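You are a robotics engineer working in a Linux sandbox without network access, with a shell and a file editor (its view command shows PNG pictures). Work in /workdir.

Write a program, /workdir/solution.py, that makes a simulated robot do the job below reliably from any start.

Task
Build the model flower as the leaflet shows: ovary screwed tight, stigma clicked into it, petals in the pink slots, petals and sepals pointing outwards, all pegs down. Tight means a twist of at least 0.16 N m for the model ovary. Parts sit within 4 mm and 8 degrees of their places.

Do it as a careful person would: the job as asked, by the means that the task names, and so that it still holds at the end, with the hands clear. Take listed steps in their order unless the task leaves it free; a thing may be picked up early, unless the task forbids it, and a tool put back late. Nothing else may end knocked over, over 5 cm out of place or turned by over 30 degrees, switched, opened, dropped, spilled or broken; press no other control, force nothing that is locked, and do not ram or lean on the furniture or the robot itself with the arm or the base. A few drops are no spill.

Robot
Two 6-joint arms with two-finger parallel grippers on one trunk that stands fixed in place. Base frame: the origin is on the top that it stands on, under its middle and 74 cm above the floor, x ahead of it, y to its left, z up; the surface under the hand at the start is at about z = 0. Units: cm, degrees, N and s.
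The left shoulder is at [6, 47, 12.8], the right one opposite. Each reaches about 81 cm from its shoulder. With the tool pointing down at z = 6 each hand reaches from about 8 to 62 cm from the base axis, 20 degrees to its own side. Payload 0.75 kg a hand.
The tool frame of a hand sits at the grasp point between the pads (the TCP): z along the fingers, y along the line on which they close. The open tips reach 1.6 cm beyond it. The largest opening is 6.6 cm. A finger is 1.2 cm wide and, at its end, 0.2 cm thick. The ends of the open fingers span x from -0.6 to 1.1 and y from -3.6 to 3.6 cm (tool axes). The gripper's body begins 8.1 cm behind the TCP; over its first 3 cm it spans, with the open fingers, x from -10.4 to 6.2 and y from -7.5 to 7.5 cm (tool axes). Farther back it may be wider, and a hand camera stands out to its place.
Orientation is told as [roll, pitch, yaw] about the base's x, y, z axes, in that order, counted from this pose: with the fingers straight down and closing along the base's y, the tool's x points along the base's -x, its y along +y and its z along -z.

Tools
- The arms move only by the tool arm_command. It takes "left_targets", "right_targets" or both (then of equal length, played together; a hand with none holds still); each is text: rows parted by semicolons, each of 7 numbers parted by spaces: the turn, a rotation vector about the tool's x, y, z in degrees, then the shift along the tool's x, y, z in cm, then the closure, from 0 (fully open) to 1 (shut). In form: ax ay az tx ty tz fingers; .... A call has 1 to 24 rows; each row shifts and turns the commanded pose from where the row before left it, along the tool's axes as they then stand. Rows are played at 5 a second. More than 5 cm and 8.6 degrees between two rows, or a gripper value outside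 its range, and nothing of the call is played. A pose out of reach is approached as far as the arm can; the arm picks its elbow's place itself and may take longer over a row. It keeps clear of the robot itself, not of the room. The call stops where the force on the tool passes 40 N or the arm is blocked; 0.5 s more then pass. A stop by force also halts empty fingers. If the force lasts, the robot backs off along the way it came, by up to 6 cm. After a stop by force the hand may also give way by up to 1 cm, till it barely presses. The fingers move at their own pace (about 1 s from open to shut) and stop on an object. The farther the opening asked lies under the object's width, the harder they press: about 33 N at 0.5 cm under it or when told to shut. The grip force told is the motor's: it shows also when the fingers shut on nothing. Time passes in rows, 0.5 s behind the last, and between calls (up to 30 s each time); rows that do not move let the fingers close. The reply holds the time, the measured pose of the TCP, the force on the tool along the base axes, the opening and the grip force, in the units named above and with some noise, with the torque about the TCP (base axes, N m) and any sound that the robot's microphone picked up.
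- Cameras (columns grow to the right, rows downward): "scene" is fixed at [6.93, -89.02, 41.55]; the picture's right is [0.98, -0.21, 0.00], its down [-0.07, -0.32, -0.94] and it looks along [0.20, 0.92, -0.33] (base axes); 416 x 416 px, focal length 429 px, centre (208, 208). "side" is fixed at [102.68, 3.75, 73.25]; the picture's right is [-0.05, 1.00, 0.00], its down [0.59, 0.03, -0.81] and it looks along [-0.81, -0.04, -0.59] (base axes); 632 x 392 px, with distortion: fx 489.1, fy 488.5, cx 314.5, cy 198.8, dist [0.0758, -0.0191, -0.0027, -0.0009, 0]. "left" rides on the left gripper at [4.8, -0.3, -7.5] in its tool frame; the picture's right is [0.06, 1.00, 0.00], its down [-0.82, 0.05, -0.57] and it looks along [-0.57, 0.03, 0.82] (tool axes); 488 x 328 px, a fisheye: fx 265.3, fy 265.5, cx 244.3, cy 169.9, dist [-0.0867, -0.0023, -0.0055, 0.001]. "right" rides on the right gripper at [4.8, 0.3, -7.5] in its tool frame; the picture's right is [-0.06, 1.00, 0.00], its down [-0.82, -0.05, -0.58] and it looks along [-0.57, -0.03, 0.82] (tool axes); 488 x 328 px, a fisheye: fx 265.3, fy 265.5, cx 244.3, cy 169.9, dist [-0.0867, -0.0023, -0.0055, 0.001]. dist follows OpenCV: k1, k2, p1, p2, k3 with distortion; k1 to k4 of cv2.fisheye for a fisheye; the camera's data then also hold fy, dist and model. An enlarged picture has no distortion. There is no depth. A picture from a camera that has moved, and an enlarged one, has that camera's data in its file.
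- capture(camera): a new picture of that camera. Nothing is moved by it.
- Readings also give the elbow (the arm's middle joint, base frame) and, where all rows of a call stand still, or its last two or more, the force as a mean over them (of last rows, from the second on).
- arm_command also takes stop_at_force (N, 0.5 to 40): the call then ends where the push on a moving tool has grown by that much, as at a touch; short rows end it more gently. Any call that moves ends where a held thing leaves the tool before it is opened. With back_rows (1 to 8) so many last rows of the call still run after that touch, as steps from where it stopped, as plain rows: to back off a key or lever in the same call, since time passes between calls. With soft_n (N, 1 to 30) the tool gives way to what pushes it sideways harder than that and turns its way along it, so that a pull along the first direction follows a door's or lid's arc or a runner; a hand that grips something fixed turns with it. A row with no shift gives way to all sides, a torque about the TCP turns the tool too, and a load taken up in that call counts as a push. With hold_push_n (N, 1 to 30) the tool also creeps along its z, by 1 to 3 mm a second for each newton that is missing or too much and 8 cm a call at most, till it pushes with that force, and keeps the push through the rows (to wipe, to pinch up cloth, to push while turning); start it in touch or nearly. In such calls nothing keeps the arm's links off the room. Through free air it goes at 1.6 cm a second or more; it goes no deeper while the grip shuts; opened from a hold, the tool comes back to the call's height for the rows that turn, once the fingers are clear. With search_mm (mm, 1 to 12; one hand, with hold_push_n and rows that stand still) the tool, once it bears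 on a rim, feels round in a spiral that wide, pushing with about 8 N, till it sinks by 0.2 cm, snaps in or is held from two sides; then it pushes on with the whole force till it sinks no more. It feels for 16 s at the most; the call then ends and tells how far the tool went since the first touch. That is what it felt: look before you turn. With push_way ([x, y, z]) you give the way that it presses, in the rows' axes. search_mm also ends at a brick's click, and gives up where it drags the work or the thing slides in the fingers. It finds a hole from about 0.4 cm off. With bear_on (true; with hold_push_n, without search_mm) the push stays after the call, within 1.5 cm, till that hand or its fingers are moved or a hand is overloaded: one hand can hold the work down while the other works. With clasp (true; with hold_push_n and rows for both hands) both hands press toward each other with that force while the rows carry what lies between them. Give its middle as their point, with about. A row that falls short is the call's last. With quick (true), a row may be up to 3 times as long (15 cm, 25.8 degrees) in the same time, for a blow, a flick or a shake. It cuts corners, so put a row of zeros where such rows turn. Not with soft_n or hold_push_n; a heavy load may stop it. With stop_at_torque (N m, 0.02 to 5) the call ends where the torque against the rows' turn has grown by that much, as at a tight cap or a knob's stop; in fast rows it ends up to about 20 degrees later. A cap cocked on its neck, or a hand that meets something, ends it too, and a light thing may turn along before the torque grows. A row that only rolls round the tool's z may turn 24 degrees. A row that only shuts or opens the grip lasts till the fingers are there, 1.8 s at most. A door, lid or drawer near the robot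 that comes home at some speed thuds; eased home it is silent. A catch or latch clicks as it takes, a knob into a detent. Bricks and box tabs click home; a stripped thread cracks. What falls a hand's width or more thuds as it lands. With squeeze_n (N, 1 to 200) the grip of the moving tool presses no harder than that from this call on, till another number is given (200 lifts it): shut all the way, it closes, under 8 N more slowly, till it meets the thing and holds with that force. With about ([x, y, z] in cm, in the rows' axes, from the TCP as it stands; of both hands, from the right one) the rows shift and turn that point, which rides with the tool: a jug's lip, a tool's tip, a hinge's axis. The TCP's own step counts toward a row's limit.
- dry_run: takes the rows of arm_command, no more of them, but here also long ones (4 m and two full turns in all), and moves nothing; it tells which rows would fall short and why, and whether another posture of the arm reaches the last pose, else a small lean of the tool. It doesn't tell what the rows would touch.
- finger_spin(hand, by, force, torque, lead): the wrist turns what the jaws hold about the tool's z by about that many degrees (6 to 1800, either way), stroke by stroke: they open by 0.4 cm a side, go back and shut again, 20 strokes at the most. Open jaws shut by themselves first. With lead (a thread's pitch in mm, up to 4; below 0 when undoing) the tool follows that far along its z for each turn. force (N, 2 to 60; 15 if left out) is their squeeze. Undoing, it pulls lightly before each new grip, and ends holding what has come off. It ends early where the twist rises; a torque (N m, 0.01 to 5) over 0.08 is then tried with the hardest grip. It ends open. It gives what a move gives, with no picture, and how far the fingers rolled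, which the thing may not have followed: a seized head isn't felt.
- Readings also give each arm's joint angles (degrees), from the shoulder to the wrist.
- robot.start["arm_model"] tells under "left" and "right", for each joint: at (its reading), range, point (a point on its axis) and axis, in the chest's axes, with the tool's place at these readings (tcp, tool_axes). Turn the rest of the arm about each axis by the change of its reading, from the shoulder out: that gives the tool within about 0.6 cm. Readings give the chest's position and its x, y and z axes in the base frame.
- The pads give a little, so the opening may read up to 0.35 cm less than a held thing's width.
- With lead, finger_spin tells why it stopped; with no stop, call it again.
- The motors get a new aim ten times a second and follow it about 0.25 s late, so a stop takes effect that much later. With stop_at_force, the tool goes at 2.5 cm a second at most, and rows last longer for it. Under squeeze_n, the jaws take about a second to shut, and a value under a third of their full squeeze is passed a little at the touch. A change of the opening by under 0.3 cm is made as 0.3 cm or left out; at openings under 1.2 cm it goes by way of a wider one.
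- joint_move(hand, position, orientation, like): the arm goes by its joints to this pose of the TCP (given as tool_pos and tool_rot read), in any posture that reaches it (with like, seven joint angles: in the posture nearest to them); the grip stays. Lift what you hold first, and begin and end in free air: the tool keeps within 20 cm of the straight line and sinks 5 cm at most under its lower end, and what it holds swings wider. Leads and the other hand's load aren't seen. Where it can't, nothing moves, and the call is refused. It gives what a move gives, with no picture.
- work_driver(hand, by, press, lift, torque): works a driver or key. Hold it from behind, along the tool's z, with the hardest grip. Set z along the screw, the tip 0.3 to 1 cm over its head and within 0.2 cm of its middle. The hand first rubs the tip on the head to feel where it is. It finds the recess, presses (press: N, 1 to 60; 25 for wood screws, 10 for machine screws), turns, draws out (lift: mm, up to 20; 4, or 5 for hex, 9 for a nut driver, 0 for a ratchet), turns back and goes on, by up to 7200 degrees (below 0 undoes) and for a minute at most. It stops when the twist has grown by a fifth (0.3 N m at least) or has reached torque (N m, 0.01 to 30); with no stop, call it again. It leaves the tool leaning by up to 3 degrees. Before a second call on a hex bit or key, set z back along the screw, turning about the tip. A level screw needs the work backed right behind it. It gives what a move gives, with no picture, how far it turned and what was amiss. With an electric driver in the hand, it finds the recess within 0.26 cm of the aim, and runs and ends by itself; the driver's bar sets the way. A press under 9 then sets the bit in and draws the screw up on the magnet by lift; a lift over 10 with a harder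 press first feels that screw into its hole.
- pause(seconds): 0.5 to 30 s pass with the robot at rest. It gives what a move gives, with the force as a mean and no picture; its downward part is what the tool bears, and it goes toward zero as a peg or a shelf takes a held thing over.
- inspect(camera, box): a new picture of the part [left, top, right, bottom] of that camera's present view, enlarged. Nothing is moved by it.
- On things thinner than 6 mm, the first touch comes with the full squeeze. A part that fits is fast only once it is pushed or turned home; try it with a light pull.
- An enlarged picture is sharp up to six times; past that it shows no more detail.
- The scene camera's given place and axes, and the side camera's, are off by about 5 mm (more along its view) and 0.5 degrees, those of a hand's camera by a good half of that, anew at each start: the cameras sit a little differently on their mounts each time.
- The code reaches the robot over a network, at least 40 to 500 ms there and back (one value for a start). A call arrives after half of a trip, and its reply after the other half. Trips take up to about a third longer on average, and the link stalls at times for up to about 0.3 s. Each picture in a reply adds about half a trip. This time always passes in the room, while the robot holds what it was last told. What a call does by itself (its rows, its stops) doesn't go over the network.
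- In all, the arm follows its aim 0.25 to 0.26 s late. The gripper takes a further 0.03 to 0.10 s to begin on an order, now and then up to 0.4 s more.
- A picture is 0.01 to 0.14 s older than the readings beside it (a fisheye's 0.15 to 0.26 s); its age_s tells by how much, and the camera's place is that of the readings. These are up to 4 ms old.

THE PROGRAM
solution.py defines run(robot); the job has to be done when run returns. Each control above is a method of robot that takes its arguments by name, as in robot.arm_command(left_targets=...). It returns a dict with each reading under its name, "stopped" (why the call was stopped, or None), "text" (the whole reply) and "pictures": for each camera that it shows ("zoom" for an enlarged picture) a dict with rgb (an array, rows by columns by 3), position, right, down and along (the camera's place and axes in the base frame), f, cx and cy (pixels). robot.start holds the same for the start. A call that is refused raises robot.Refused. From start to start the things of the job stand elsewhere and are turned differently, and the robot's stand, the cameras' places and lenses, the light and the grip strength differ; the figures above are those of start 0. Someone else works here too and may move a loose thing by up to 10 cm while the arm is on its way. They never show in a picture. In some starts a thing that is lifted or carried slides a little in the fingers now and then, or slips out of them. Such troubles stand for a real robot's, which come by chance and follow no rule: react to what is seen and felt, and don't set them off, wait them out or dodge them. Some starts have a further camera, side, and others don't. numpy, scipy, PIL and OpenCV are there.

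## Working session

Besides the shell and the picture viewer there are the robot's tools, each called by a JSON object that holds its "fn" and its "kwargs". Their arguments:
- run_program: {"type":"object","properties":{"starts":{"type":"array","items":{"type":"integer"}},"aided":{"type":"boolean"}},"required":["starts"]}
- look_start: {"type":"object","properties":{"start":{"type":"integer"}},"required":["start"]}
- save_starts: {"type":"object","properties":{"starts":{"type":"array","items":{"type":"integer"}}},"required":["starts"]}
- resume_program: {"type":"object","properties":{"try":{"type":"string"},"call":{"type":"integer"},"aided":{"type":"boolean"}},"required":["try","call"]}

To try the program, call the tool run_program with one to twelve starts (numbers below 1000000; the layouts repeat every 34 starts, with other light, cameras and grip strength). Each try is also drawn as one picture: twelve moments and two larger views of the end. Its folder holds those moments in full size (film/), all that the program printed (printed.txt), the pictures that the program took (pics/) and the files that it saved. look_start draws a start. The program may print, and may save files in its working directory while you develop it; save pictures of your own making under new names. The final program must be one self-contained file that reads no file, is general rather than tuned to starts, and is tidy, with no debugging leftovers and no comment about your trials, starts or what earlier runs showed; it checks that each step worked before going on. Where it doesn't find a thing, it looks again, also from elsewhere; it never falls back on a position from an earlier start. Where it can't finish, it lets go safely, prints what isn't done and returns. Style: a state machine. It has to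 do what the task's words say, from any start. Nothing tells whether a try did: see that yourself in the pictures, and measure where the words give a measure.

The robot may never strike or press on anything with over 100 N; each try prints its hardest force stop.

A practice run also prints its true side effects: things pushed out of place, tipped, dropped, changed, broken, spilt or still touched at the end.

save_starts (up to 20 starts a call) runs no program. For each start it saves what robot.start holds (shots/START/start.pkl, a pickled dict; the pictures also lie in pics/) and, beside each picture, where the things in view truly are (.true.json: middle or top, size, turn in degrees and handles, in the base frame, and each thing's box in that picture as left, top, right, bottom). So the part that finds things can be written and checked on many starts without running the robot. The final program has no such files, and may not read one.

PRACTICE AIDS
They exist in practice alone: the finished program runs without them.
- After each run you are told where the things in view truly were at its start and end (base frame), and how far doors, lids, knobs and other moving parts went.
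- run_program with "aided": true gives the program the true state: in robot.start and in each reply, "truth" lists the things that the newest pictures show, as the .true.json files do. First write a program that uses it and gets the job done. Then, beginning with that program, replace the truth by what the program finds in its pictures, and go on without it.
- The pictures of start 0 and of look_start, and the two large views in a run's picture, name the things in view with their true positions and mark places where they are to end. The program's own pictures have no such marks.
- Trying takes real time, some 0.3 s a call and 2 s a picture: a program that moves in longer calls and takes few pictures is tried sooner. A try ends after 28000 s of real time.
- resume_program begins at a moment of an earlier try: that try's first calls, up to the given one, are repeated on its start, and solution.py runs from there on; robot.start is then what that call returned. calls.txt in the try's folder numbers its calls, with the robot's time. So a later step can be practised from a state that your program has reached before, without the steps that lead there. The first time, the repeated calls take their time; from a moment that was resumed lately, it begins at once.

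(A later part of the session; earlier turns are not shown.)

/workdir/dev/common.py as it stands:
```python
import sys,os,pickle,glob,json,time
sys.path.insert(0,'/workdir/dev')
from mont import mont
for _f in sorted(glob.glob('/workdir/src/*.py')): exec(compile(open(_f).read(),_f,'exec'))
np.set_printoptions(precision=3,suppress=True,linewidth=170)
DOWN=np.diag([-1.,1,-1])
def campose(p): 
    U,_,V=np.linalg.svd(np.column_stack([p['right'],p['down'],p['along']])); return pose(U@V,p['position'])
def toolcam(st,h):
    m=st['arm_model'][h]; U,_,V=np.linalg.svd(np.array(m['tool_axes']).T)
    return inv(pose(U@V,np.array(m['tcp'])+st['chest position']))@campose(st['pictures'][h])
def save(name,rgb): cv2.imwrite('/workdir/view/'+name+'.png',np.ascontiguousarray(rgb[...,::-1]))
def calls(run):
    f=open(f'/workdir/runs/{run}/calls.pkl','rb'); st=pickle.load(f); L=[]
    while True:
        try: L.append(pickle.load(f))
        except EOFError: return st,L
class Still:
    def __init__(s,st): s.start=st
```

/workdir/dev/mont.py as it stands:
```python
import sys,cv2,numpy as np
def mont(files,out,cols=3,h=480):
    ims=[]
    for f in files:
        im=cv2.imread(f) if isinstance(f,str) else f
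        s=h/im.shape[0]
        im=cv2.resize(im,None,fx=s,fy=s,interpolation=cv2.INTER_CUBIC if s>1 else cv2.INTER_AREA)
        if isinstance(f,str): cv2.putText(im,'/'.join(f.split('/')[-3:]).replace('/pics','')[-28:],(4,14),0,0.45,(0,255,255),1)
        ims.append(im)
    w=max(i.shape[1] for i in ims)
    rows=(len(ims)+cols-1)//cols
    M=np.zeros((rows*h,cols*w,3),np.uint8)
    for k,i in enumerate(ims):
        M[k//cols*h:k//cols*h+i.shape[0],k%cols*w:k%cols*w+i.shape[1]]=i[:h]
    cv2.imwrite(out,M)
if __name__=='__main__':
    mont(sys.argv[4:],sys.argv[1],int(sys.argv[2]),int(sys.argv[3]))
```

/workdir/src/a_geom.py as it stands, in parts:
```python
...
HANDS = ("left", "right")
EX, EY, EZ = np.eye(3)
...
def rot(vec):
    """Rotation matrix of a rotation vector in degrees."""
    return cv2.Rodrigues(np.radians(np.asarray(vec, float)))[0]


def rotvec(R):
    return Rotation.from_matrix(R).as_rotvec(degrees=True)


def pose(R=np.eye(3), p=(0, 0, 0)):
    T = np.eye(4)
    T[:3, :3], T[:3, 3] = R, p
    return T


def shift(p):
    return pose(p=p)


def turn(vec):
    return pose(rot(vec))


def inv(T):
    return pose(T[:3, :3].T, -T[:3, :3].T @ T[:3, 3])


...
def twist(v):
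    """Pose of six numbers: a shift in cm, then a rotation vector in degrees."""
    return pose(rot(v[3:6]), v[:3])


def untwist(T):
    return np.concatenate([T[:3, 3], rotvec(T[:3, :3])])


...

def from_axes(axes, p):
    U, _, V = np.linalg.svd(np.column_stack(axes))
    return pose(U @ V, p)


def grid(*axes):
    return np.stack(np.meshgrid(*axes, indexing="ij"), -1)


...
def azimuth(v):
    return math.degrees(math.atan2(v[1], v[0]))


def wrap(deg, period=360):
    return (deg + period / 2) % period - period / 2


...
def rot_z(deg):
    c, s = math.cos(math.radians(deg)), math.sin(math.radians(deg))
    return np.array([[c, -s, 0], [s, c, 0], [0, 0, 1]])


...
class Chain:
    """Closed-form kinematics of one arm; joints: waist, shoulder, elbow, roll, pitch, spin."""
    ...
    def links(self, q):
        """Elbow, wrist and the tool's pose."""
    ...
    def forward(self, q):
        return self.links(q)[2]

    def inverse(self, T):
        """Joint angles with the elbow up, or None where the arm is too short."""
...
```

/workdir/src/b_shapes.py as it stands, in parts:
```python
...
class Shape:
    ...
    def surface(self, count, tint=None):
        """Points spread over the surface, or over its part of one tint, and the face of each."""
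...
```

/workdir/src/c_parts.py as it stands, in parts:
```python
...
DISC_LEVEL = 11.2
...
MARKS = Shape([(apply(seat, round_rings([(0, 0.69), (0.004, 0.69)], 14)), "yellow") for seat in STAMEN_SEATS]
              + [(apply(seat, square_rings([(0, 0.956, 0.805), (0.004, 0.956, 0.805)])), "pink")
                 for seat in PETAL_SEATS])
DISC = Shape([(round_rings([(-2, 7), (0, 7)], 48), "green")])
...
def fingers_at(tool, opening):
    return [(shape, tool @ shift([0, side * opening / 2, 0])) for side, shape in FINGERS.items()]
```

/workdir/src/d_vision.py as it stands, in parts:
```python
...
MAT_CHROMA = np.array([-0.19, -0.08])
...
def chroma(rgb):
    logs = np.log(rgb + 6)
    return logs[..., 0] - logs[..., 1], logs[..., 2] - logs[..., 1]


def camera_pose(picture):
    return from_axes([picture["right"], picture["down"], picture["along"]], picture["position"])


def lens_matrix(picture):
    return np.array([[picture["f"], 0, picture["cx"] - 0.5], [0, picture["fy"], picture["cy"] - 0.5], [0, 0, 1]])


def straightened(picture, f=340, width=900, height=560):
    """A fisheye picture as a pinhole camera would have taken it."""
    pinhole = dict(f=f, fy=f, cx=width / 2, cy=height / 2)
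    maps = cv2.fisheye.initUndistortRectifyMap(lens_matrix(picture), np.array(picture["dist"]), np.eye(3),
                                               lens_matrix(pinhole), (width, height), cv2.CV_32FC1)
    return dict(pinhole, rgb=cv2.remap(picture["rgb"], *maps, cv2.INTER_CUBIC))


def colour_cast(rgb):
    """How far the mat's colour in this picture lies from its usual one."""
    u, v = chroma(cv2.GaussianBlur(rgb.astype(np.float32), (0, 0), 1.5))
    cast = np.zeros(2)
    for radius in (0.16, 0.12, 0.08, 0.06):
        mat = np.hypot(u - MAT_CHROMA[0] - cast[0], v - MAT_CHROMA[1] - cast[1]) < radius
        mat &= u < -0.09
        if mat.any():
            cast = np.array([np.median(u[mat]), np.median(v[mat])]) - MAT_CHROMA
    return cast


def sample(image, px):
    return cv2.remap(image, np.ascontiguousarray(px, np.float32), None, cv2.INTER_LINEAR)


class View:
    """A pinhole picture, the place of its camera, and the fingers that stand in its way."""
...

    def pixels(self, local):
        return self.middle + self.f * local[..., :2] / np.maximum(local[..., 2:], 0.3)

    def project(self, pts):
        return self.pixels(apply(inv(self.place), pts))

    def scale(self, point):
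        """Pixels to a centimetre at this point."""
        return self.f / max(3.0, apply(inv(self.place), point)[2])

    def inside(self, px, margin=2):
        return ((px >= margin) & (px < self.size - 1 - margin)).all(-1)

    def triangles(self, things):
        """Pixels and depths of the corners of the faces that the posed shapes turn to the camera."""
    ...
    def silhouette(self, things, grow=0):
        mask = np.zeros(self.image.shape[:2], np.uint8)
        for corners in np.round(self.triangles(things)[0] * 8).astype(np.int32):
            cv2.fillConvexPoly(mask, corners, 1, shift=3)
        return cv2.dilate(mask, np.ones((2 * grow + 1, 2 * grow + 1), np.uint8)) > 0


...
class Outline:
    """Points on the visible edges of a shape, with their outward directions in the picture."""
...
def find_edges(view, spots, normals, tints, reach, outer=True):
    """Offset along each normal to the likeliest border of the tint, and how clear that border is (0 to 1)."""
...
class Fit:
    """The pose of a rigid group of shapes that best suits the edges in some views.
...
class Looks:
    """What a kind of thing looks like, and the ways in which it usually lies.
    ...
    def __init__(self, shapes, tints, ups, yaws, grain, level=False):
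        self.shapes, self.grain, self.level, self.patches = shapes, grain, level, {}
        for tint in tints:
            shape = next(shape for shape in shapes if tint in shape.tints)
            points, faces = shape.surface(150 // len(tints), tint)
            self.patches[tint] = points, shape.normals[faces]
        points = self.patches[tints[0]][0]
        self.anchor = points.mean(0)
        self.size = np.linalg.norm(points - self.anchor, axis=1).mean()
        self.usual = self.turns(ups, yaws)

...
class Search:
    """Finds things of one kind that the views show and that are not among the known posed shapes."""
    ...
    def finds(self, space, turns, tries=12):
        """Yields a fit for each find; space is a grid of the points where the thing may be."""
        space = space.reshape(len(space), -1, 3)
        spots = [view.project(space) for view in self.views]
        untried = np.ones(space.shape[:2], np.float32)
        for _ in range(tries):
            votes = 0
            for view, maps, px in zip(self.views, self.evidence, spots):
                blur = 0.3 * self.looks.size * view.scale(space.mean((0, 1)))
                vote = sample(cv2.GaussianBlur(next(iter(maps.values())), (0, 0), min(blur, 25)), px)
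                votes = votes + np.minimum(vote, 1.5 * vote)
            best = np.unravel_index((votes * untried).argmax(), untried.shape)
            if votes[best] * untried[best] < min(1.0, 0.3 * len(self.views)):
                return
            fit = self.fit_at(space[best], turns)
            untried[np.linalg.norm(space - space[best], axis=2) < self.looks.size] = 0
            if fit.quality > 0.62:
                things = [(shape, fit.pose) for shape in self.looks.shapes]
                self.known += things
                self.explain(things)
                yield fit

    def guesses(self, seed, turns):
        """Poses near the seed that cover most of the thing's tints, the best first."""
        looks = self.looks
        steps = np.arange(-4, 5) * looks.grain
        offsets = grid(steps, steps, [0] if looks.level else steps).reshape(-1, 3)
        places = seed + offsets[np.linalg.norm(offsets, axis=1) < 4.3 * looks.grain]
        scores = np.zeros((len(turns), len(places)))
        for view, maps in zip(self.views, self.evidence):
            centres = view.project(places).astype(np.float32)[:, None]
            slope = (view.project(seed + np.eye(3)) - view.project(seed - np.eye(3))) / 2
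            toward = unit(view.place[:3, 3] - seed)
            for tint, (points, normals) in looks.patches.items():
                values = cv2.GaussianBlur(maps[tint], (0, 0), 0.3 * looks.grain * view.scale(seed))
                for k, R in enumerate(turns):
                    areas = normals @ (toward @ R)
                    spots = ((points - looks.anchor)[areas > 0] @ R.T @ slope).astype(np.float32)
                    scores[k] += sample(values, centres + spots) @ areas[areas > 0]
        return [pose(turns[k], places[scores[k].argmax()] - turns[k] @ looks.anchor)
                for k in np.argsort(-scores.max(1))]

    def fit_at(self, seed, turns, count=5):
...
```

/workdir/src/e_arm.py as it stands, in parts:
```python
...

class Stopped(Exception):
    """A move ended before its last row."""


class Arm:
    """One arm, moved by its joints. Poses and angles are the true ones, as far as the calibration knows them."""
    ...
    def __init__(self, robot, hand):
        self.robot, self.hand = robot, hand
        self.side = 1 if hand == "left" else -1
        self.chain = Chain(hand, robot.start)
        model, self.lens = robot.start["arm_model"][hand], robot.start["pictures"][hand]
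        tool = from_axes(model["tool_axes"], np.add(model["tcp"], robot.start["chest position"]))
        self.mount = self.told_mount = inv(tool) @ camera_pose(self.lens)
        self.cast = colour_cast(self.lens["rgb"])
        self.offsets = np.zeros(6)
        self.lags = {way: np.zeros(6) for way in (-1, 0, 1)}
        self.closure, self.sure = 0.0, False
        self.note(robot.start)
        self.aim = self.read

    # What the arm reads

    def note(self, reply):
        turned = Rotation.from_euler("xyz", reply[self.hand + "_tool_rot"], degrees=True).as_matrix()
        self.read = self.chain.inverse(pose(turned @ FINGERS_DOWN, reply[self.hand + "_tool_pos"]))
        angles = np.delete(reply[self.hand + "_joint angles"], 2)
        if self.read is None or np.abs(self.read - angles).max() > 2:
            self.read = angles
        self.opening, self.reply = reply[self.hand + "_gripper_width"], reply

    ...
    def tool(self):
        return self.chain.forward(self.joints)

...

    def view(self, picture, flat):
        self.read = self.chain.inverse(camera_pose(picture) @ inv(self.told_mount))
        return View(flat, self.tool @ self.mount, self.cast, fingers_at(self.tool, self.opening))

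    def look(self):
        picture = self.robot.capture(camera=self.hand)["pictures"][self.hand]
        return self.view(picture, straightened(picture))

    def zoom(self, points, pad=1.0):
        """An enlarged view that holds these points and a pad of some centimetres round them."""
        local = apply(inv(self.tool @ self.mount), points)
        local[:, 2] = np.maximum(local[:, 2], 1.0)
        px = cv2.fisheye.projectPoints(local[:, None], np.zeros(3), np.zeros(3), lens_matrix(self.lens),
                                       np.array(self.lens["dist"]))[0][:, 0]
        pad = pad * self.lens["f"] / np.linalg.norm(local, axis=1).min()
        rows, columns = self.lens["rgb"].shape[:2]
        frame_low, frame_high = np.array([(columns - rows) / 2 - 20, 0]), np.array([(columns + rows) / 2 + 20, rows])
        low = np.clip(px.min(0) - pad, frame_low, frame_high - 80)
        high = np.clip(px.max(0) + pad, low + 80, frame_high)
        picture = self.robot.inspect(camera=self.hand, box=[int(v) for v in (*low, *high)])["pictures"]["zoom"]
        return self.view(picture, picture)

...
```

View /workdir/view/a.png

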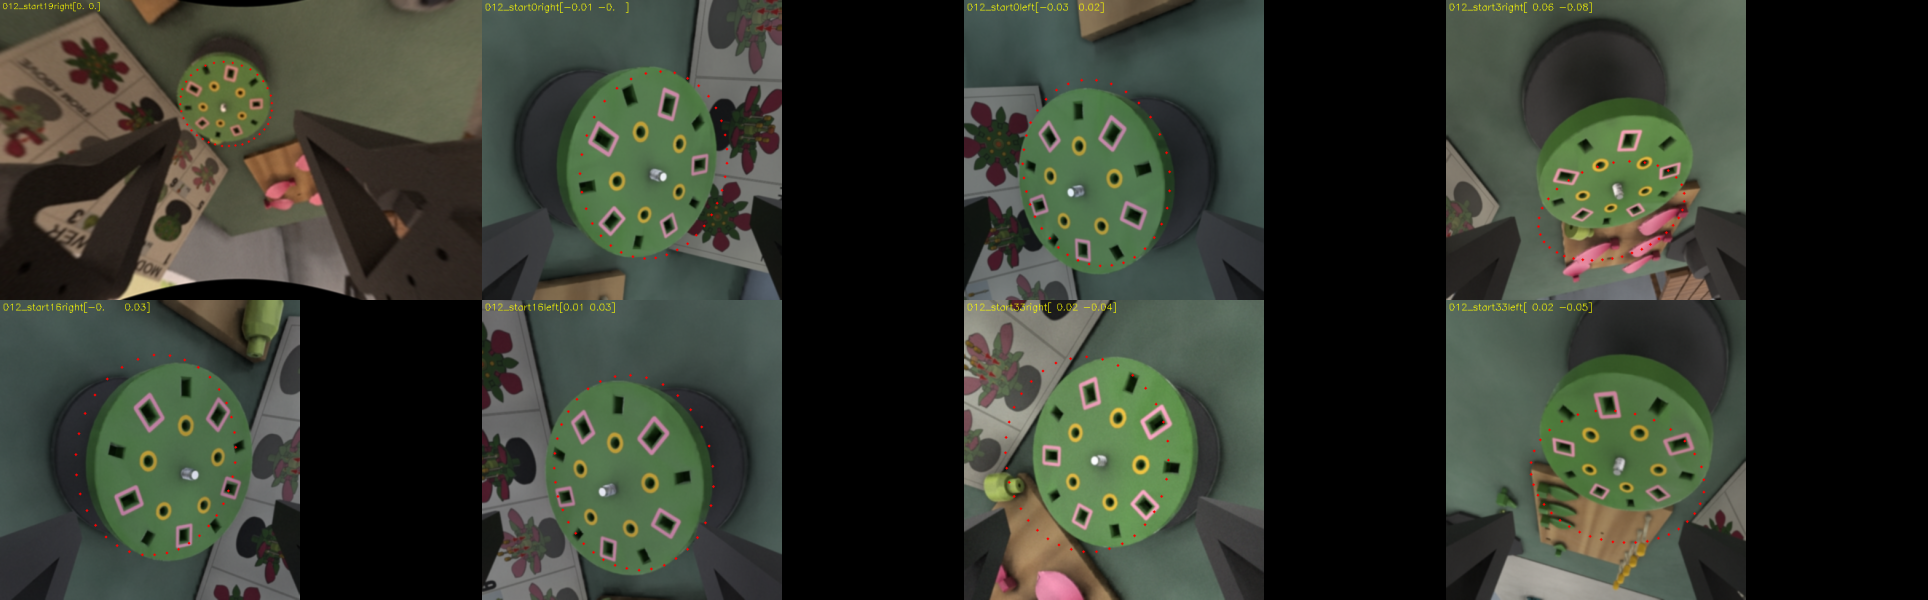

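```bash
cd /workdir; cat > dev/t7.py <<'E'
from common import *
for run in sorted(glob.glob('runs/012_*')):
    st,L=calls(run[5:])
    for h in HANDS:
        P=[]
        for n,kw,o in L:
            if n=='arm_command' and h+'_targets' in kw: T=pose(Rotation.from_euler('xyz',o[h+'_tool_rot'],degrees=True).as_matrix()@DOWN,o[h+'_tool_pos'])
            elif n in('capture','inspect') and kw['camera']==h: P.append((T,camera_pose(list(o['pictures'].values())[0])))
        if len(P)<5: continue
        M0=toolcam(st,h)
        def res(x):
            r=[]
            for T,C in P:
                G=T@M0@twist(x[:6]); r+=[*(G[:3,3]+x[6:9]-C[:3,3]),*(0.3*rotvec(rot(x[9:])@G[:3,:3]@C[:3,:3].T))]
            return np.array(r)
        s=least_squares(res,np.zeros(12)); M=M0@twist(s.x[:6]); r=s.fun.reshape(-1,6)
        print(run[9:],h,'mount',M[:3,3],rotvec(M[:3,:3]),'world',s.x[6:],'rms %.3f %.3f'%(r[:,:3].std(),r[:,3:].std()/.3))
E
python3 dev/t7.py
```

```text
start0 left mount [ 4.764 -0.289 -7.539] [-28.058 -26.445  83.627] world [ 0.114 -0.07   0.042 -0.047 -0.006 -0.083] rms 0.011 0.032
start0 right mount [ 4.75   0.286 -7.517] [-26.864 -28.517  90.223] world [-0.081  0.003  0.011 -0.036 -0.01  -0.072] rms 0.012 0.027
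start1 left mount [ 4.751 -0.286 -7.501] [-28.083 -26.442  83.594] world [ 0.096  0.068  0.072 -0.074 -0.048 -0.03 ] rms 0.016 0.028
start1 right mount [ 4.749  0.281 -7.522] [-26.844 -28.533  90.172] world [-0.041 -0.067  0.    -0.045 -0.018 -0.005] rms 0.015 0.027
start10 left mount [ 4.759 -0.287 -7.522] [-28.078 -26.448  83.632] world [-0.125 -0.034  0.06   0.062  0.002 -0.029] rms 0.015 0.021
start10 right mount [ 4.758  0.286 -7.533] [-26.877 -28.542  90.24 ] world [ 0.063  0.059 -0.019  0.061 -0.016 -0.01 ] rms 0.012 0.025
start16 left mount [ 4.758 -0.279 -7.527] [-28.099 -26.435  83.697] world [-0.011  0.131  0.055 -0.021  0.046  0.09 ] rms 0.011 0.027
start16 right mount [ 4.75   0.292 -7.522] [-26.86  -28.546  90.242] world [ 0.048 -0.082 -0.    -0.002  0.044  0.079] rms 0.011 0.030
start21 left mount [ 4.757 -0.288 -7.549] [-28.078 -26.445  83.676] world [ 0.115  0.051  0.036 -0.026  0.042  0.141] rms 0.012 0.028
start21 right mount [ 4.753  0.273 -7.524] [-26.868 -28.525  90.234] world [-0.054 -0.064  0.003 -0.036  0.046  0.114] rms 0.013 0.031
start24 left mount [ 4.732 -0.286 -7.481] [-28.068 -26.457  83.674] world [-0.116 -0.051  0.066 -0.045 -0.042  0.065] rms 0.016 0.033
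start24 right mount [ 4.757  0.282 -7.528] [-26.861 -28.551  90.274] world [ 0.057  0.067 -0.006 -0.054 -0.04   0.093] rms 0.016 0.027
start28 left mount [ 4.767 -0.283 -7.548] [-28.08  -26.441  83.592] world [-0.127  0.015  0.052 -0.023  0.008  0.002] rms 0.011 0.027
start28 right mount [ 4.759  0.274 -7.51 ] [-26.868 -28.533  90.206] world [ 0.076  0.023  0.006 -0.02   0.014  0.047] rms 0.012 0.031
start3 left mount [ 4.754 -0.285 -7.544] [-28.065 -26.452  83.672] world [0.069 0.127 0.05  0.012 0.079 0.079] rms 0.015 0.026
start3 right mount [ 4.756  0.282 -7.526] [-26.876 -28.529  90.163] world [ 0.002 -0.098 -0.009  0.033  0.09  -0.014] rms 0.015 0.032
start33 left mount [ 4.734 -0.287 -7.489] [-28.078 -26.447  83.646] world [-0.119 -0.14   0.099  0.005  0.012 -0.01 ] rms 0.009 0.032
start33 right mount [ 4.75   0.282 -7.521] [-26.866 -28.497  90.187] world [ 0.022  0.115 -0.002  0.009  0.013 -0.049] rms 0.013 0.027
```

```bash
cd /workdir; cat > dev/t8.py <<'E'
from common import *
for run in sorted(glob.glob('runs/012_*'))[:5]:
    st,L=calls(run[5:])
    for h in HANDS:
        ch=Chain(h,st); E=[]
        for n,kw,o in L:
            if n=='arm_command' and h+'_targets' in kw:
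                T=pose(Rotation.from_euler('xyz',o[h+'_tool_rot'],degrees=True).as_matrix()@DOWN,o[h+'_tool_pos']); F=ch.forward(np.delete(o[h+'_joint angles'],2))
                E.append([*(T[:3,3]-F[:3,3]),*rotvec(T[:3,:3]@F[:3,:3].T)])
        if len(E)>4: print(run[9:],h,np.mean(E,0),np.std(E,0),ch.shoulder,ch.upper.round(3),ch.fore.round(3),ch.tool.round(3),round(ch.kink,3))
E
python3 dev/t8.py
```

```text
start0 left [-0.005 -0.006 -0.01  -0.028 -0.033  0.05 ] [0.025 0.019 0.023 0.064 0.057 0.051] [ 6.01 47.   12.82] 30.588 30.002 19.975 11.218
start0 right [ 0.004 -0.007 -0.025  0.02  -0.012 -0.05 ] [0.024 0.014 0.03  0.057 0.069 0.052] [  6.01 -47.    12.82] 30.586 29.995 19.973 11.229
start1 left [-0.026 -0.034 -0.01  -0.005  0.01   0.041] [0.019 0.021 0.019 0.036 0.058 0.047] [ 6.01 47.03 12.81] 30.587 30.004 19.975 11.221
start1 right [ 0.005 -0.025 -0.005  0.026 -0.041 -0.057] [0.019 0.017 0.033 0.044 0.075 0.036] [  6.01 -46.97  12.81] 30.586 30.003 19.974 11.22
start10 left [-0.003  0.001 -0.003 -0.044  0.008  0.049] [0.022 0.012 0.02  0.063 0.046 0.052] [ 6.   47.   12.82] 30.586 29.998 19.974 11.224
start10 right [ 0.002 -0.    -0.022  0.012  0.025 -0.042] [0.015 0.014 0.026 0.041 0.052 0.027] [  6.   -47.    12.82] 30.591 30.008 19.974 11.208
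start16 left [ 0.007  0.003 -0.017 -0.001  0.031  0.056] [0.024 0.019 0.021 0.057 0.052 0.059] [ 5.99 47.   12.81] 30.592 30.004 19.974 11.214
start16 right [ 0.009  0.007  0.006  0.041  0.009 -0.036] [0.021 0.021 0.021 0.046 0.054 0.053] [  5.99 -47.    12.81] 30.587 29.997 19.975 11.221
```

```bash
cd /workdir; python3 - <<'E'
s=open('src/d_vision.py').read()
a=s.index("def colour_cast"); b=s.index("def sample")
s=s[:a]+s[b:]
s=s.replace('''    def pixels(self, local):''','''    def mat_cast(self):
        """How far the commonest colour on the table, which is the mat's, lies from its usual one."""
        px = self.project(grid(np.arange(4, 46, 0.7), np.arange(-52, 52, 0.7), [0]).reshape(-1, 3))
        cols, rows = px[self.inside(px)].astype(int).T
        colours = self.image[rows, cols][~self.silhouette(self.blockers, 10)[rows, cols]]
        casts = np.column_stack(chroma(colours[colours.sum(1) > 60])) - MAT_CHROMA
        casts = casts[np.linalg.norm(casts, axis=1) < 0.36]
        if len(casts) < 100:
            return self.cast
        tree = cKDTree(casts)
        peak = casts[tree.query_ball_point(casts, 0.04, return_length=True).argmax()]
        return np.median(casts[tree.query_ball_point(peak, 0.08)], axis=0)

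    def pixels(self, local):''')
s=s.replace('''            slope = (view.project(seed + np.eye(3)) - view.project(seed - np.eye(3))) / 2
''','')
s=s.replace('''                    spots = ((points - looks.anchor)[areas > 0] @ R.T @ slope).astype(np.float32)
                    scores[k] += sample(values, centres + spots) @ areas[areas > 0]''','''                    spots = view.project(seed + (points - looks.anchor)[areas > 0] @ R.T) - view.project(seed)
                    scores[k] += sample(values, centres + spots.astype(np.float32)) @ areas[areas > 0]''')
s=s.replace('''            points, faces = shape.surface(150 // len(tints), tint)
            self.patches[tint] = points, shape.normals[faces]
''','''            points, faces = shape.surface(150 // len(tints) * (3 if level else 1), tint)
            kept = shape.normals[faces, 2] > (0.9 if level else -2)
            self.patches[tint] = points[kept], shape.normals[faces[kept]]
''')
open('src/d_vision.py','w').write(s)
s=open('src/e_arm.py').read()
a=s.index('        model, self.lens ='); b=s.index('        self.offsets = np.zeros(6)')
s=s[:a]+'''        self.lens, self.mount, self.cast = robot.start["pictures"][hand], MOUNTS[hand], np.zeros(2)
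'''+s[b:]
s=s.replace('''        self.aim = self.read

''','''        self.aim = self.read
        self.cast = self.view(straightened(self.lens)).mat_cast()

''',1)
s=s.replace('''    def view(self, picture, flat):
        self.read = self.chain.inverse(camera_pose(picture) @ inv(self.told_mount))
        return View(flat, self.tool @ self.mount, self.cast, fingers_at(self.tool, self.opening))

    def look(self):
        picture = self.robot.capture(camera=self.hand)["pictures"][self.hand]
        return self.view(picture, straightened(picture))
''','''    def view(self, picture):
        return View(picture, self.tool @ self.mount, self.cast, fingers_at(self.tool, self.opening))

    def look(self):
        return self.view(straightened(self.robot.capture(camera=self.hand)["pictures"][self.hand]))
''')
s=s.replace('''        picture = self.robot.inspect(camera=self.hand, box=[int(v) for v in (*low, *high)])["pictures"]["zoom"]
        return self.view(picture, picture)''','''        box = [int(v) for v in (*low, *high)]
        return self.view(self.robot.inspect(camera=self.hand, box=box)["pictures"]["zoom"])''')
s=s.replace('''class Stopped(Exception):''','''MOUNTS = {"left": twist([4.755, -0.285, -7.52, -28.08, -26.445, 83.65]),
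          "right": twist([4.755, 0.285, -7.52, -26.865, -28.53, 90.22])}


class Stopped(Exception):''')
open('src/e_arm.py','w').write(s)
s=open('src/d_vision.py').read()
a=s.index("def camera_pose"); b=s.index("def lens_matrix"); s=s[:a]+s[b:]
open('src/d_vision.py','w').write(s)
s=open('src/a_geom.py').read()
a=s.index("def from_axes"); b=s.index("def grid"); s=s[:a]+s[b:]
open('src/a_geom.py','w').write(s)
E
cat >> dev/common.py <<'E'
def shots(run):
    """yield (arm, call name, picture) with the arm at its state"""
    st,L=calls(run); A={h:Arm(Still(st),h) for h in HANDS}
    for n,kw,o in L:
        if n in('capture','inspect'):
            p=list(o['pictures'].values())[0]; yield A[kw['camera']],n,(p if n=='inspect' else straightened(p)),st
        elif isinstance(o,dict) and 'left_tool_pos' in o:
            for a in A.values(): a.note(o)
E
cat > dev/t6.py <<'E'
from common import *
STAND=Looks([MARKS,DISC],["green","yellow","pink"],[EZ],range(0,72,6),0.5,True)
space=grid(np.arange(12,52,1.),np.arange(-20,20,1.),[DISC_LEVEL]); D={}
for run in sorted(glob.glob('runs/012_*')):
    run=run[5:]; C={h:[] for h in HANDS}; Q=[]; D[run]=[]
    for k,(a,n,p,st) in enumerate(shots(run)):
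        v=a.view(p)
        if n=='capture': C[a.hand].append(v.mat_cast()-a.cast)
        if n=='inspect' or k==0:
            f=next(Search(STAND,[v],[]).finds(space,STAND.usual),None); Q.append(f.quality if f else 0)
            if f and n=='inspect':
                f=Fit([MARKS,DISC],f.pose,[v],.1,(3,3,3,30,30,30)); D[run].append((a.hand,a.read,inv(v.place)@f.pose,f.pose))
        C[a.hand+'0']=a.cast
    print(run,np.round(Q,2),[ (C[h+'0'].round(2),np.abs(C[h]).max().round(2)) for h in HANDS if C[h]])
pickle.dump(D,open('dev/sight.pkl','wb'))
E
python3 dev/t6.py
```

```text
012_start0 [0.95 0.95 0.94 0.95 0.94 0.95 0.97 0.97 0.95 0.97 0.95 0.94 0.  ] [(array([-0.03,  0.02]), np.float64(0.01)), (array([-0.  , -0.01]), np.float64(0.0))]
012_start1 [0.89 0.96 0.95 0.95 0.95 0.93 0.96 0.98 0.97 0.96 0.96 0.96 0.95] [(array([ 0.03, -0.03]), np.float64(0.01)), (array([-0.04,  0.  ]), np.float64(0.01))]
012_start10 [0.96 0.94 0.96 0.96 0.96 0.96 0.95 0.97 0.94 0.96 0.96 0.96 0.97] [(array([-0.02,  0.01]), np.float64(0.0)), (array([-0.04,  0.02]), np.float64(0.01))]
012_start16 [0.96 0.96 0.95 0.96 0.96 0.95 0.96 0.96 0.95 0.97 0.95 0.96 0.95] [(array([0.01, 0.03]), np.float64(0.01)), (array([-0.  ,  0.03]), np.float64(0.01))]
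012_start19 [0.85] [(array([ 0.17, -0.16]), np.float64(0.0))]
012_start21 [0.93 0.96 0.94 0.96 0.95 0.96 0.96 0.95 0.95 0.97 0.98 0.96 0.96] [(array([ 0.03, -0.03]), np.float64(0.0)), (array([ 0.02, -0.04]), np.float64(0.0))]
012_start24 [0.94 0.96 0.96 0.96 0.96 0.95 0.98 0.95 0.97 0.97 0.95 0.95 0.96] [(array([ 0.  , -0.02]), np.float64(0.0)), (array([ 0.01, -0.01]), np.float64(0.0))]
012_start28 [0.93 0.95 0.94 0.95 0.96 0.97 0.96 0.94 0.97 0.95 0.97 0.95 0.94] [(array([-0.01,  0.02]), np.float64(0.0)), (array([-0.02,  0.02]), np.float64(0.01))]
012_start3 [0.95 0.97 0.93 0.98 0.87 0.95 0.94 0.93 0.94 0.92 0.92 0.95 0.97] [(array([ 0.03, -0.06]), np.float64(0.01)), (array([ 0.06, -0.07]), np.float64(0.0))]
012_start33 [0.9  0.98 0.   0.96 0.94 0.96 0.96 0.93 0.93 0.95 0.   0.95 0.92] [(array([ 0.03, -0.05]), np.float64(0.01)), (array([ 0.02, -0.04]), np.float64(0.01))]
```

```bash
cd /workdir; cat >> dev/common.py <<'E'
def overlay(v,things,others=(),text='',crop=None):
    im=np.clip(v.image,0,255).astype(np.uint8)[...,::-1].copy(); hid=v.triangles([*others,*v.blockers]); P=[]
    for S,T in things:
        o=Outline(v,S,T,hid,240,True)
        if len(o.spots)<3: continue
        d,c=find_edges(v,o.spots,o.normals,o.tints,2,o.outer); P.append(o.spots)
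        for s,cc,dd,ou in zip(o.spots,c,d,o.outer):
            cv2.circle(im,tuple(np.round(s*4).astype(int).tolist()),3,((255,255,255) if cc>.08 else (0,0,255)) if ou else (255,200,0),-1,cv2.LINE_AA,2)
    if crop and P:
        P=np.vstack(P); m=(P.min(0)+P.max(0))/2; r=int((P.max(0)-P.min(0)).max()/2*crop+8); im=cv2.getRectSubPix(im,(2*r,2*r),tuple(m.tolist())); im=cv2.resize(im,(320,320),interpolation=cv2.INTER_CUBIC)
    cv2.putText(im,text,(4,16),0,.5,(0,255,255)); return im
E
cat > dev/t9.py <<'E'
from common import *
STAND=Looks([MARKS,DISC],["green","yellow","pink"],[EZ],range(0,72,6),0.5,True)
space=grid(np.arange(12,52,1.),np.arange(-20,20,1.),[DISC_LEVEL]); ims=[]
for run in ('012_start0','012_start33'):
    for k,(a,n,p,st) in enumerate(shots(run)):
        v=a.view(p)
        if n=='inspect':
            S=Search(STAND,[v],[]); seeds=[]; fa=S.fit_at
            def spy(seed,turns): seeds.append(seed); return fa(seed,turns)
            S.fit_at=spy
            if next(S.finds(space,STAND.usual),None) is None:
                print(seeds); g=S.guesses(seeds[0],STAND.usual)[0]; f=fa(seeds[0],STAND.usual)
                ims+=[overlay(v,[(MARKS,g),(DISC,g)]),overlay(v,[(MARKS,f.pose),(DISC,f.pose)],text='%.2f'%f.quality)]
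mont(ims,'view/a.png',6,300)
E
python3 dev/t9.py
```

```text
[array([34. , -5. , 11.2]), array([39. , -9. , 11.2]), array([37. ,  0. , 11.2]), array([43. , -6. , 11.2]), array([42. , -1. , 11.2])]
[array([29. ,  2. , 11.2]), array([35. ,  1. , 11.2]), array([29. ,  7. , 11.2]), array([37. ,  6. , 11.2]), array([33. , 10. , 11.2])]
[array([35. , 15. , 11.2]), array([30. , 13. , 11.2]), array([35. , 10. , 11.2]), array([30. ,  8. , 11.2])]
```

View /workdir/view/a.png

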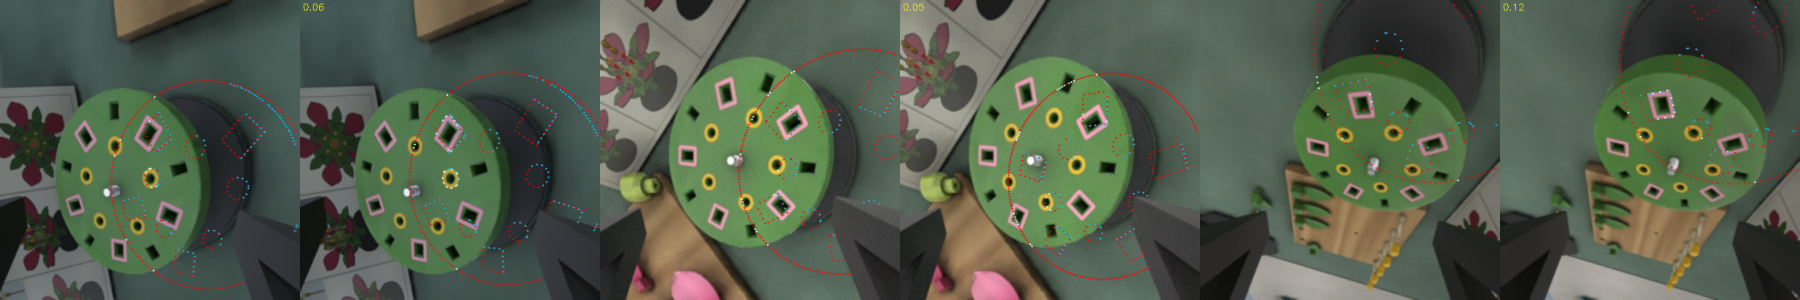

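```bash
cd /workdir; python3 - <<'E'
s=open('src/d_vision.py').read()
a=s.index("            best = np.unravel_index"); b=s.index("            if fit.quality > 0.62")
s=s[:a]+'''            votes *= untried
            if votes.max() < min(1.0, 0.3 * len(self.views)):
                return
            likely = space[votes > 0.35 * votes.max()]
            seed = peak = space[np.unravel_index(votes.argmax(), votes.shape)]
            for _ in range(6):
                seed = likely[np.linalg.norm(likely - seed, axis=1) < 1.5 * self.looks.size].mean(0)
            fit = self.fit_at(seed, turns)
            untried[np.linalg.norm(space - peak, axis=2) < 0.7 * self.looks.size] = 0
'''+s[b:]
s=s.replace("blur = 0.3 * self.looks.size * view.scale(space.mean((0, 1)))","blur = min(0.3 * self.looks.size, 0.6) * view.scale(space.mean((0, 1)))").replace("(0, 0), min(blur, 25)), px)","(0, 0), blur), px)")
open('src/d_vision.py','w').write(s)
E
python3 dev/t6.py | cut -c1-90
cat > dev/t10.py <<'E'
from common import *
D=pickle.load(open('dev/sight.pkl','rb'))
def go(name,base,flex,mt,ms,verbose=False):
    out=[]
    for run,S in D.items():
        if len(S)<8: continue
        st,_=calls(run) if run not in ST else (ST[run],0); ST[run]=st
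        t=[t for t in st['truth'] if 'stand' in t['name']][0]; ch={h:Chain(h,st) for h in HANDS}
        S0=S[0][3]; yaw0=azimuth(S0[:3,0])
        def tool(h,q,y):
            e,w,T=ch[h].links(q); sh=ch[h].shoulder; r=lambda p:np.linalg.norm((p-sh)[:2])
            dq=y[:6]+np.array([0,y[15]*(r(e)+r(w))/70,y[16]*(r(w)-r(e))/30,0,0,0])
            return shift(y[12:15])@ch[h].forward(q+dq)
        def res(x):
            P=pose(rot_z(yaw0+x[0]),[S0[0,3]+x[1],S0[1,3]+x[2],DISC_LEVEL]); r=[]
            for h,y in (('left',x[3:20]),('right',x[20:])):
                r+=[*(y[:6]/3),*(y[6:9]/mt),*(y[9:12]/ms),*(y[12:15]/base),*(y[15:]/flex)]
                for hh,q,T,_ in S:
                    if hh==h:
                        G=inv(P)@tool(h,q,y)@MOUNTS[h]@twist(y[6:12])@T; G=G@turn([0,0,-72*round(azimuth(G[:3,0])/72)]); d=untwist(G); r+=[*(d[:3]/.05),*(d[3:]/.2)]
            return np.array(r)
        s=least_squares(res,np.zeros(37)); x=s.x
        e=[S0[0,3]+x[1]-t['centre'][0],S0[1,3]+x[2]-t['centre'][1],wrap(yaw0+x[0]-t['yaw']-126,72),2*s.cost]; out.append(e)
        if verbose: print(run,np.array(e),'\n  L',x[3:20],'\n  R',x[20:])
    print(name,'mean',np.mean(out,0),'sd',np.std(out,0))
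ST={}
np.set_printoptions(precision=2)
go('offsets only',1e-3,1e-3,1e-3,1e-3)
go('mount',1e-3,1e-3,.25,.3,True)
go('mount+base',.3,1e-3,.25,.3)
go('mount+flex',1e-3,1,.25,.3)
go('all',.3,1,.25,.3)
E
python3 dev/t10.py
```

```text
012_start0 [0.95 0.95 0.94 0.95 0.94 0.95 0.97 0.96 0.95 0.98 0.95 0.94 0.94] [(array([-0.
012_start1 [0.9  0.97 0.95 0.95 0.96 0.94 0.97 0.98 0.97 0.96 0.96 0.97 0.95] [(array([ 0.
012_start10 [0.97 0.94 0.95 0.96 0.97 0.96 0.96 0.96 0.93 0.97 0.97 0.96 0.97] [(array([-0
012_start16 [0.96 0.96 0.96 0.96 0.96 0.95 0.96 0.97 0.95 0.97 0.95 0.96 0.94] [(array([0.
012_start19 [0.85] [(array([ 0.17, -0.16]), np.float64(0.0))]
012_start21 [0.93 0.96 0.94 0.96 0.95 0.96 0.95 0.94 0.95 0.97 0.99 0.96 0.96] [(array([ 0
012_start24 [0.94 0.96 0.96 0.96 0.96 0.96 0.98 0.95 0.96 0.96 0.95 0.95 0.97] [(array([ 0
012_start28 [0.92 0.95 0.95 0.95 0.96 0.96 0.97 0.94 0.97 0.96 0.96 0.95 0.94] [(array([-0
012_start3 [0.95 0.98 0.93 0.96 0.97 0.94 0.94 0.93 0.94 0.92 0.91 0.95 0.96] [(array([ 0.
012_start33 [0.9  0.99 0.95 0.96 0.93 0.96 0.96 0.95 0.93 0.92 0.   0.96 0.95] [(array([ 0
offsets only mean [  0.27  -0.13  -0.49 692.73] sd [  0.53   0.4    0.75 386.4 ]
012_start0 [ 0.41 -0.27 -0.47 68.79] 
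  L [ 0.01 -0.01 -0.04  0.37 -1.54  3.11  0.01 -0.14  0.59 -0.04 -0.13 -0.13 -0.    0.   -0.   -0.    0.  ] 
  R [-0.01  0.16 -0.07 -1.75  0.07 -1.88  0.08 -0.09  0.37 -0.07  0.06  0.01  0.   -0.   -0.   -0.    0.  ]
012_start1 [ 0.18 -0.29 -0.7  69.38] 
  L [-0.2  -0.14  0.06  1.22 -1.08  1.76 -0.17 -0.56 -0.39 -0.28  0.11  0.08  0.    0.   -0.    0.    0.  ] 
  R [ 0.61 -0.06  0.12 -3.23  0.21  0.32 -0.04 -0.21  0.53 -0.5  -0.13 -0.08 -0.   -0.   -0.    0.   -0.  ]
012_start10 [ 0.39 -0.27 -0.29 71.64] 
  L [ 0.31 -0.07 -0.04  0.4  -2.09  0.85 -0.11 -0.14  0.33 -0.29 -0.18 -0.12 -0.    0.   -0.    0.    0.  ] 
  R [-0.57  0.07  0.05 -0.84  0.81 -1.13 -0.28 -0.02  0.26  0.1   0.02  0.04  0.   -0.   -0.    0.   -0.  ]
012_start16 [  0.29   0.15   0.55 117.58] 
  L [-0.67 -0.35  0.34  0.35 -0.02  1.24  0.54 -0.44 -0.06  0.04  0.23  0.07 -0.    0.   -0.    0.   -0.  ] 
  R [-1.19 -0.35  0.17  3.3  -0.64  0.54 -0.29 -0.21 -0.02 -0.23  0.1   0.12  0.   -0.   -0.    0.   -0.  ]
012_start21 [  0.33  -0.02  -0.75 100.08] 
  L [ 0.26 -0.05  0.37 -0.87 -1.33  0.85  0.1   0.03  0.45  0.06  0.06  0.02 -0.    0.   -0.    0.   -0.  ] 
  R [-0.9   0.06 -0.08  0.96  0.68  3.46 -0.    0.02  0.78 -0.06 -0.16 -0.07  0.   -0.   -0.    0.   -0.  ]
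012_start24 [ 0.14 -0.14 -1.04 92.82] 
  L [ 1.87  0.59 -0.48 -4.28 -0.89 -0.39 -0.02 -0.   -0.33 -0.16 -0.13 -0.09 -0.   -0.   -0.   -0.    0.  ] 
  R [-0.11  0.37 -0.21 -1.97  1.48  0.26 -0.18 -0.47  0.78 -0.19 -0.04  0.    0.    0.   -0.   -0.    0.  ]
012_start28 [ 0.11  0.5   0.49 82.13] 
  L [ 0.03  0.57 -0.2  -2.86  1.93  2.57  0.15 -0.27  0.27 -0.41 -0.16 -0.17 -0.    0.   -0.   -0.    0.  ] 
  R [-0.92 -0.28  0.02  3.84 -0.99  2.93 -0.28 -0.17  0.52 -0.39 -0.07  0.02  0.   -0.   -0.    0.   -0.  ]
012_start3 [ 1.18  0.39  0.31 89.3 ] 
  L [-0.46 -0.18  0.28 -1.1  -1.91 -1.06 -0.23  0.08  0.04 -0.26  0.01  0.05 -0.    0.   -0.    0.   -0.  ] 
  R [-0.86 -0.28 -0.19  3.46 -4.    1.27 -0.16 -0.06  0.21 -0.34 -0.07 -0.01  0.   -0.   -0.    0.   -0.  ]
012_start33 [ 1.   -0.5  -0.3  82.65] 
  L [-2.77 -0.67  0.25  6.93 -2.13 -0.54 -0.09 -0.1  -0.35  0.18 -0.13 -0.07  0.    0.   -0.    0.   -0.  ] 
  R [ 0.74 -0.01  0.13 -3.99 -1.99  0.8  -0.08 -0.01 -0.23 -0.34  0.01  0.03 -0.   -0.   -0.    0.   -0.  ]
mount mean [ 0.45 -0.05 -0.24 86.04] sd [ 0.36  0.32  0.54 15.12]
mount+base mean [ 0.23 -0.06 -0.25 72.07] sd [0.32 0.33 0.53 9.92]
mount+flex mean [ 0.42 -0.06 -0.25 83.5 ] sd [ 0.33  0.31  0.54 12.96]
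all mean [ 0.23 -0.1  -0.27 71.05] sd [0.31 0.33 0.54 9.41]
```

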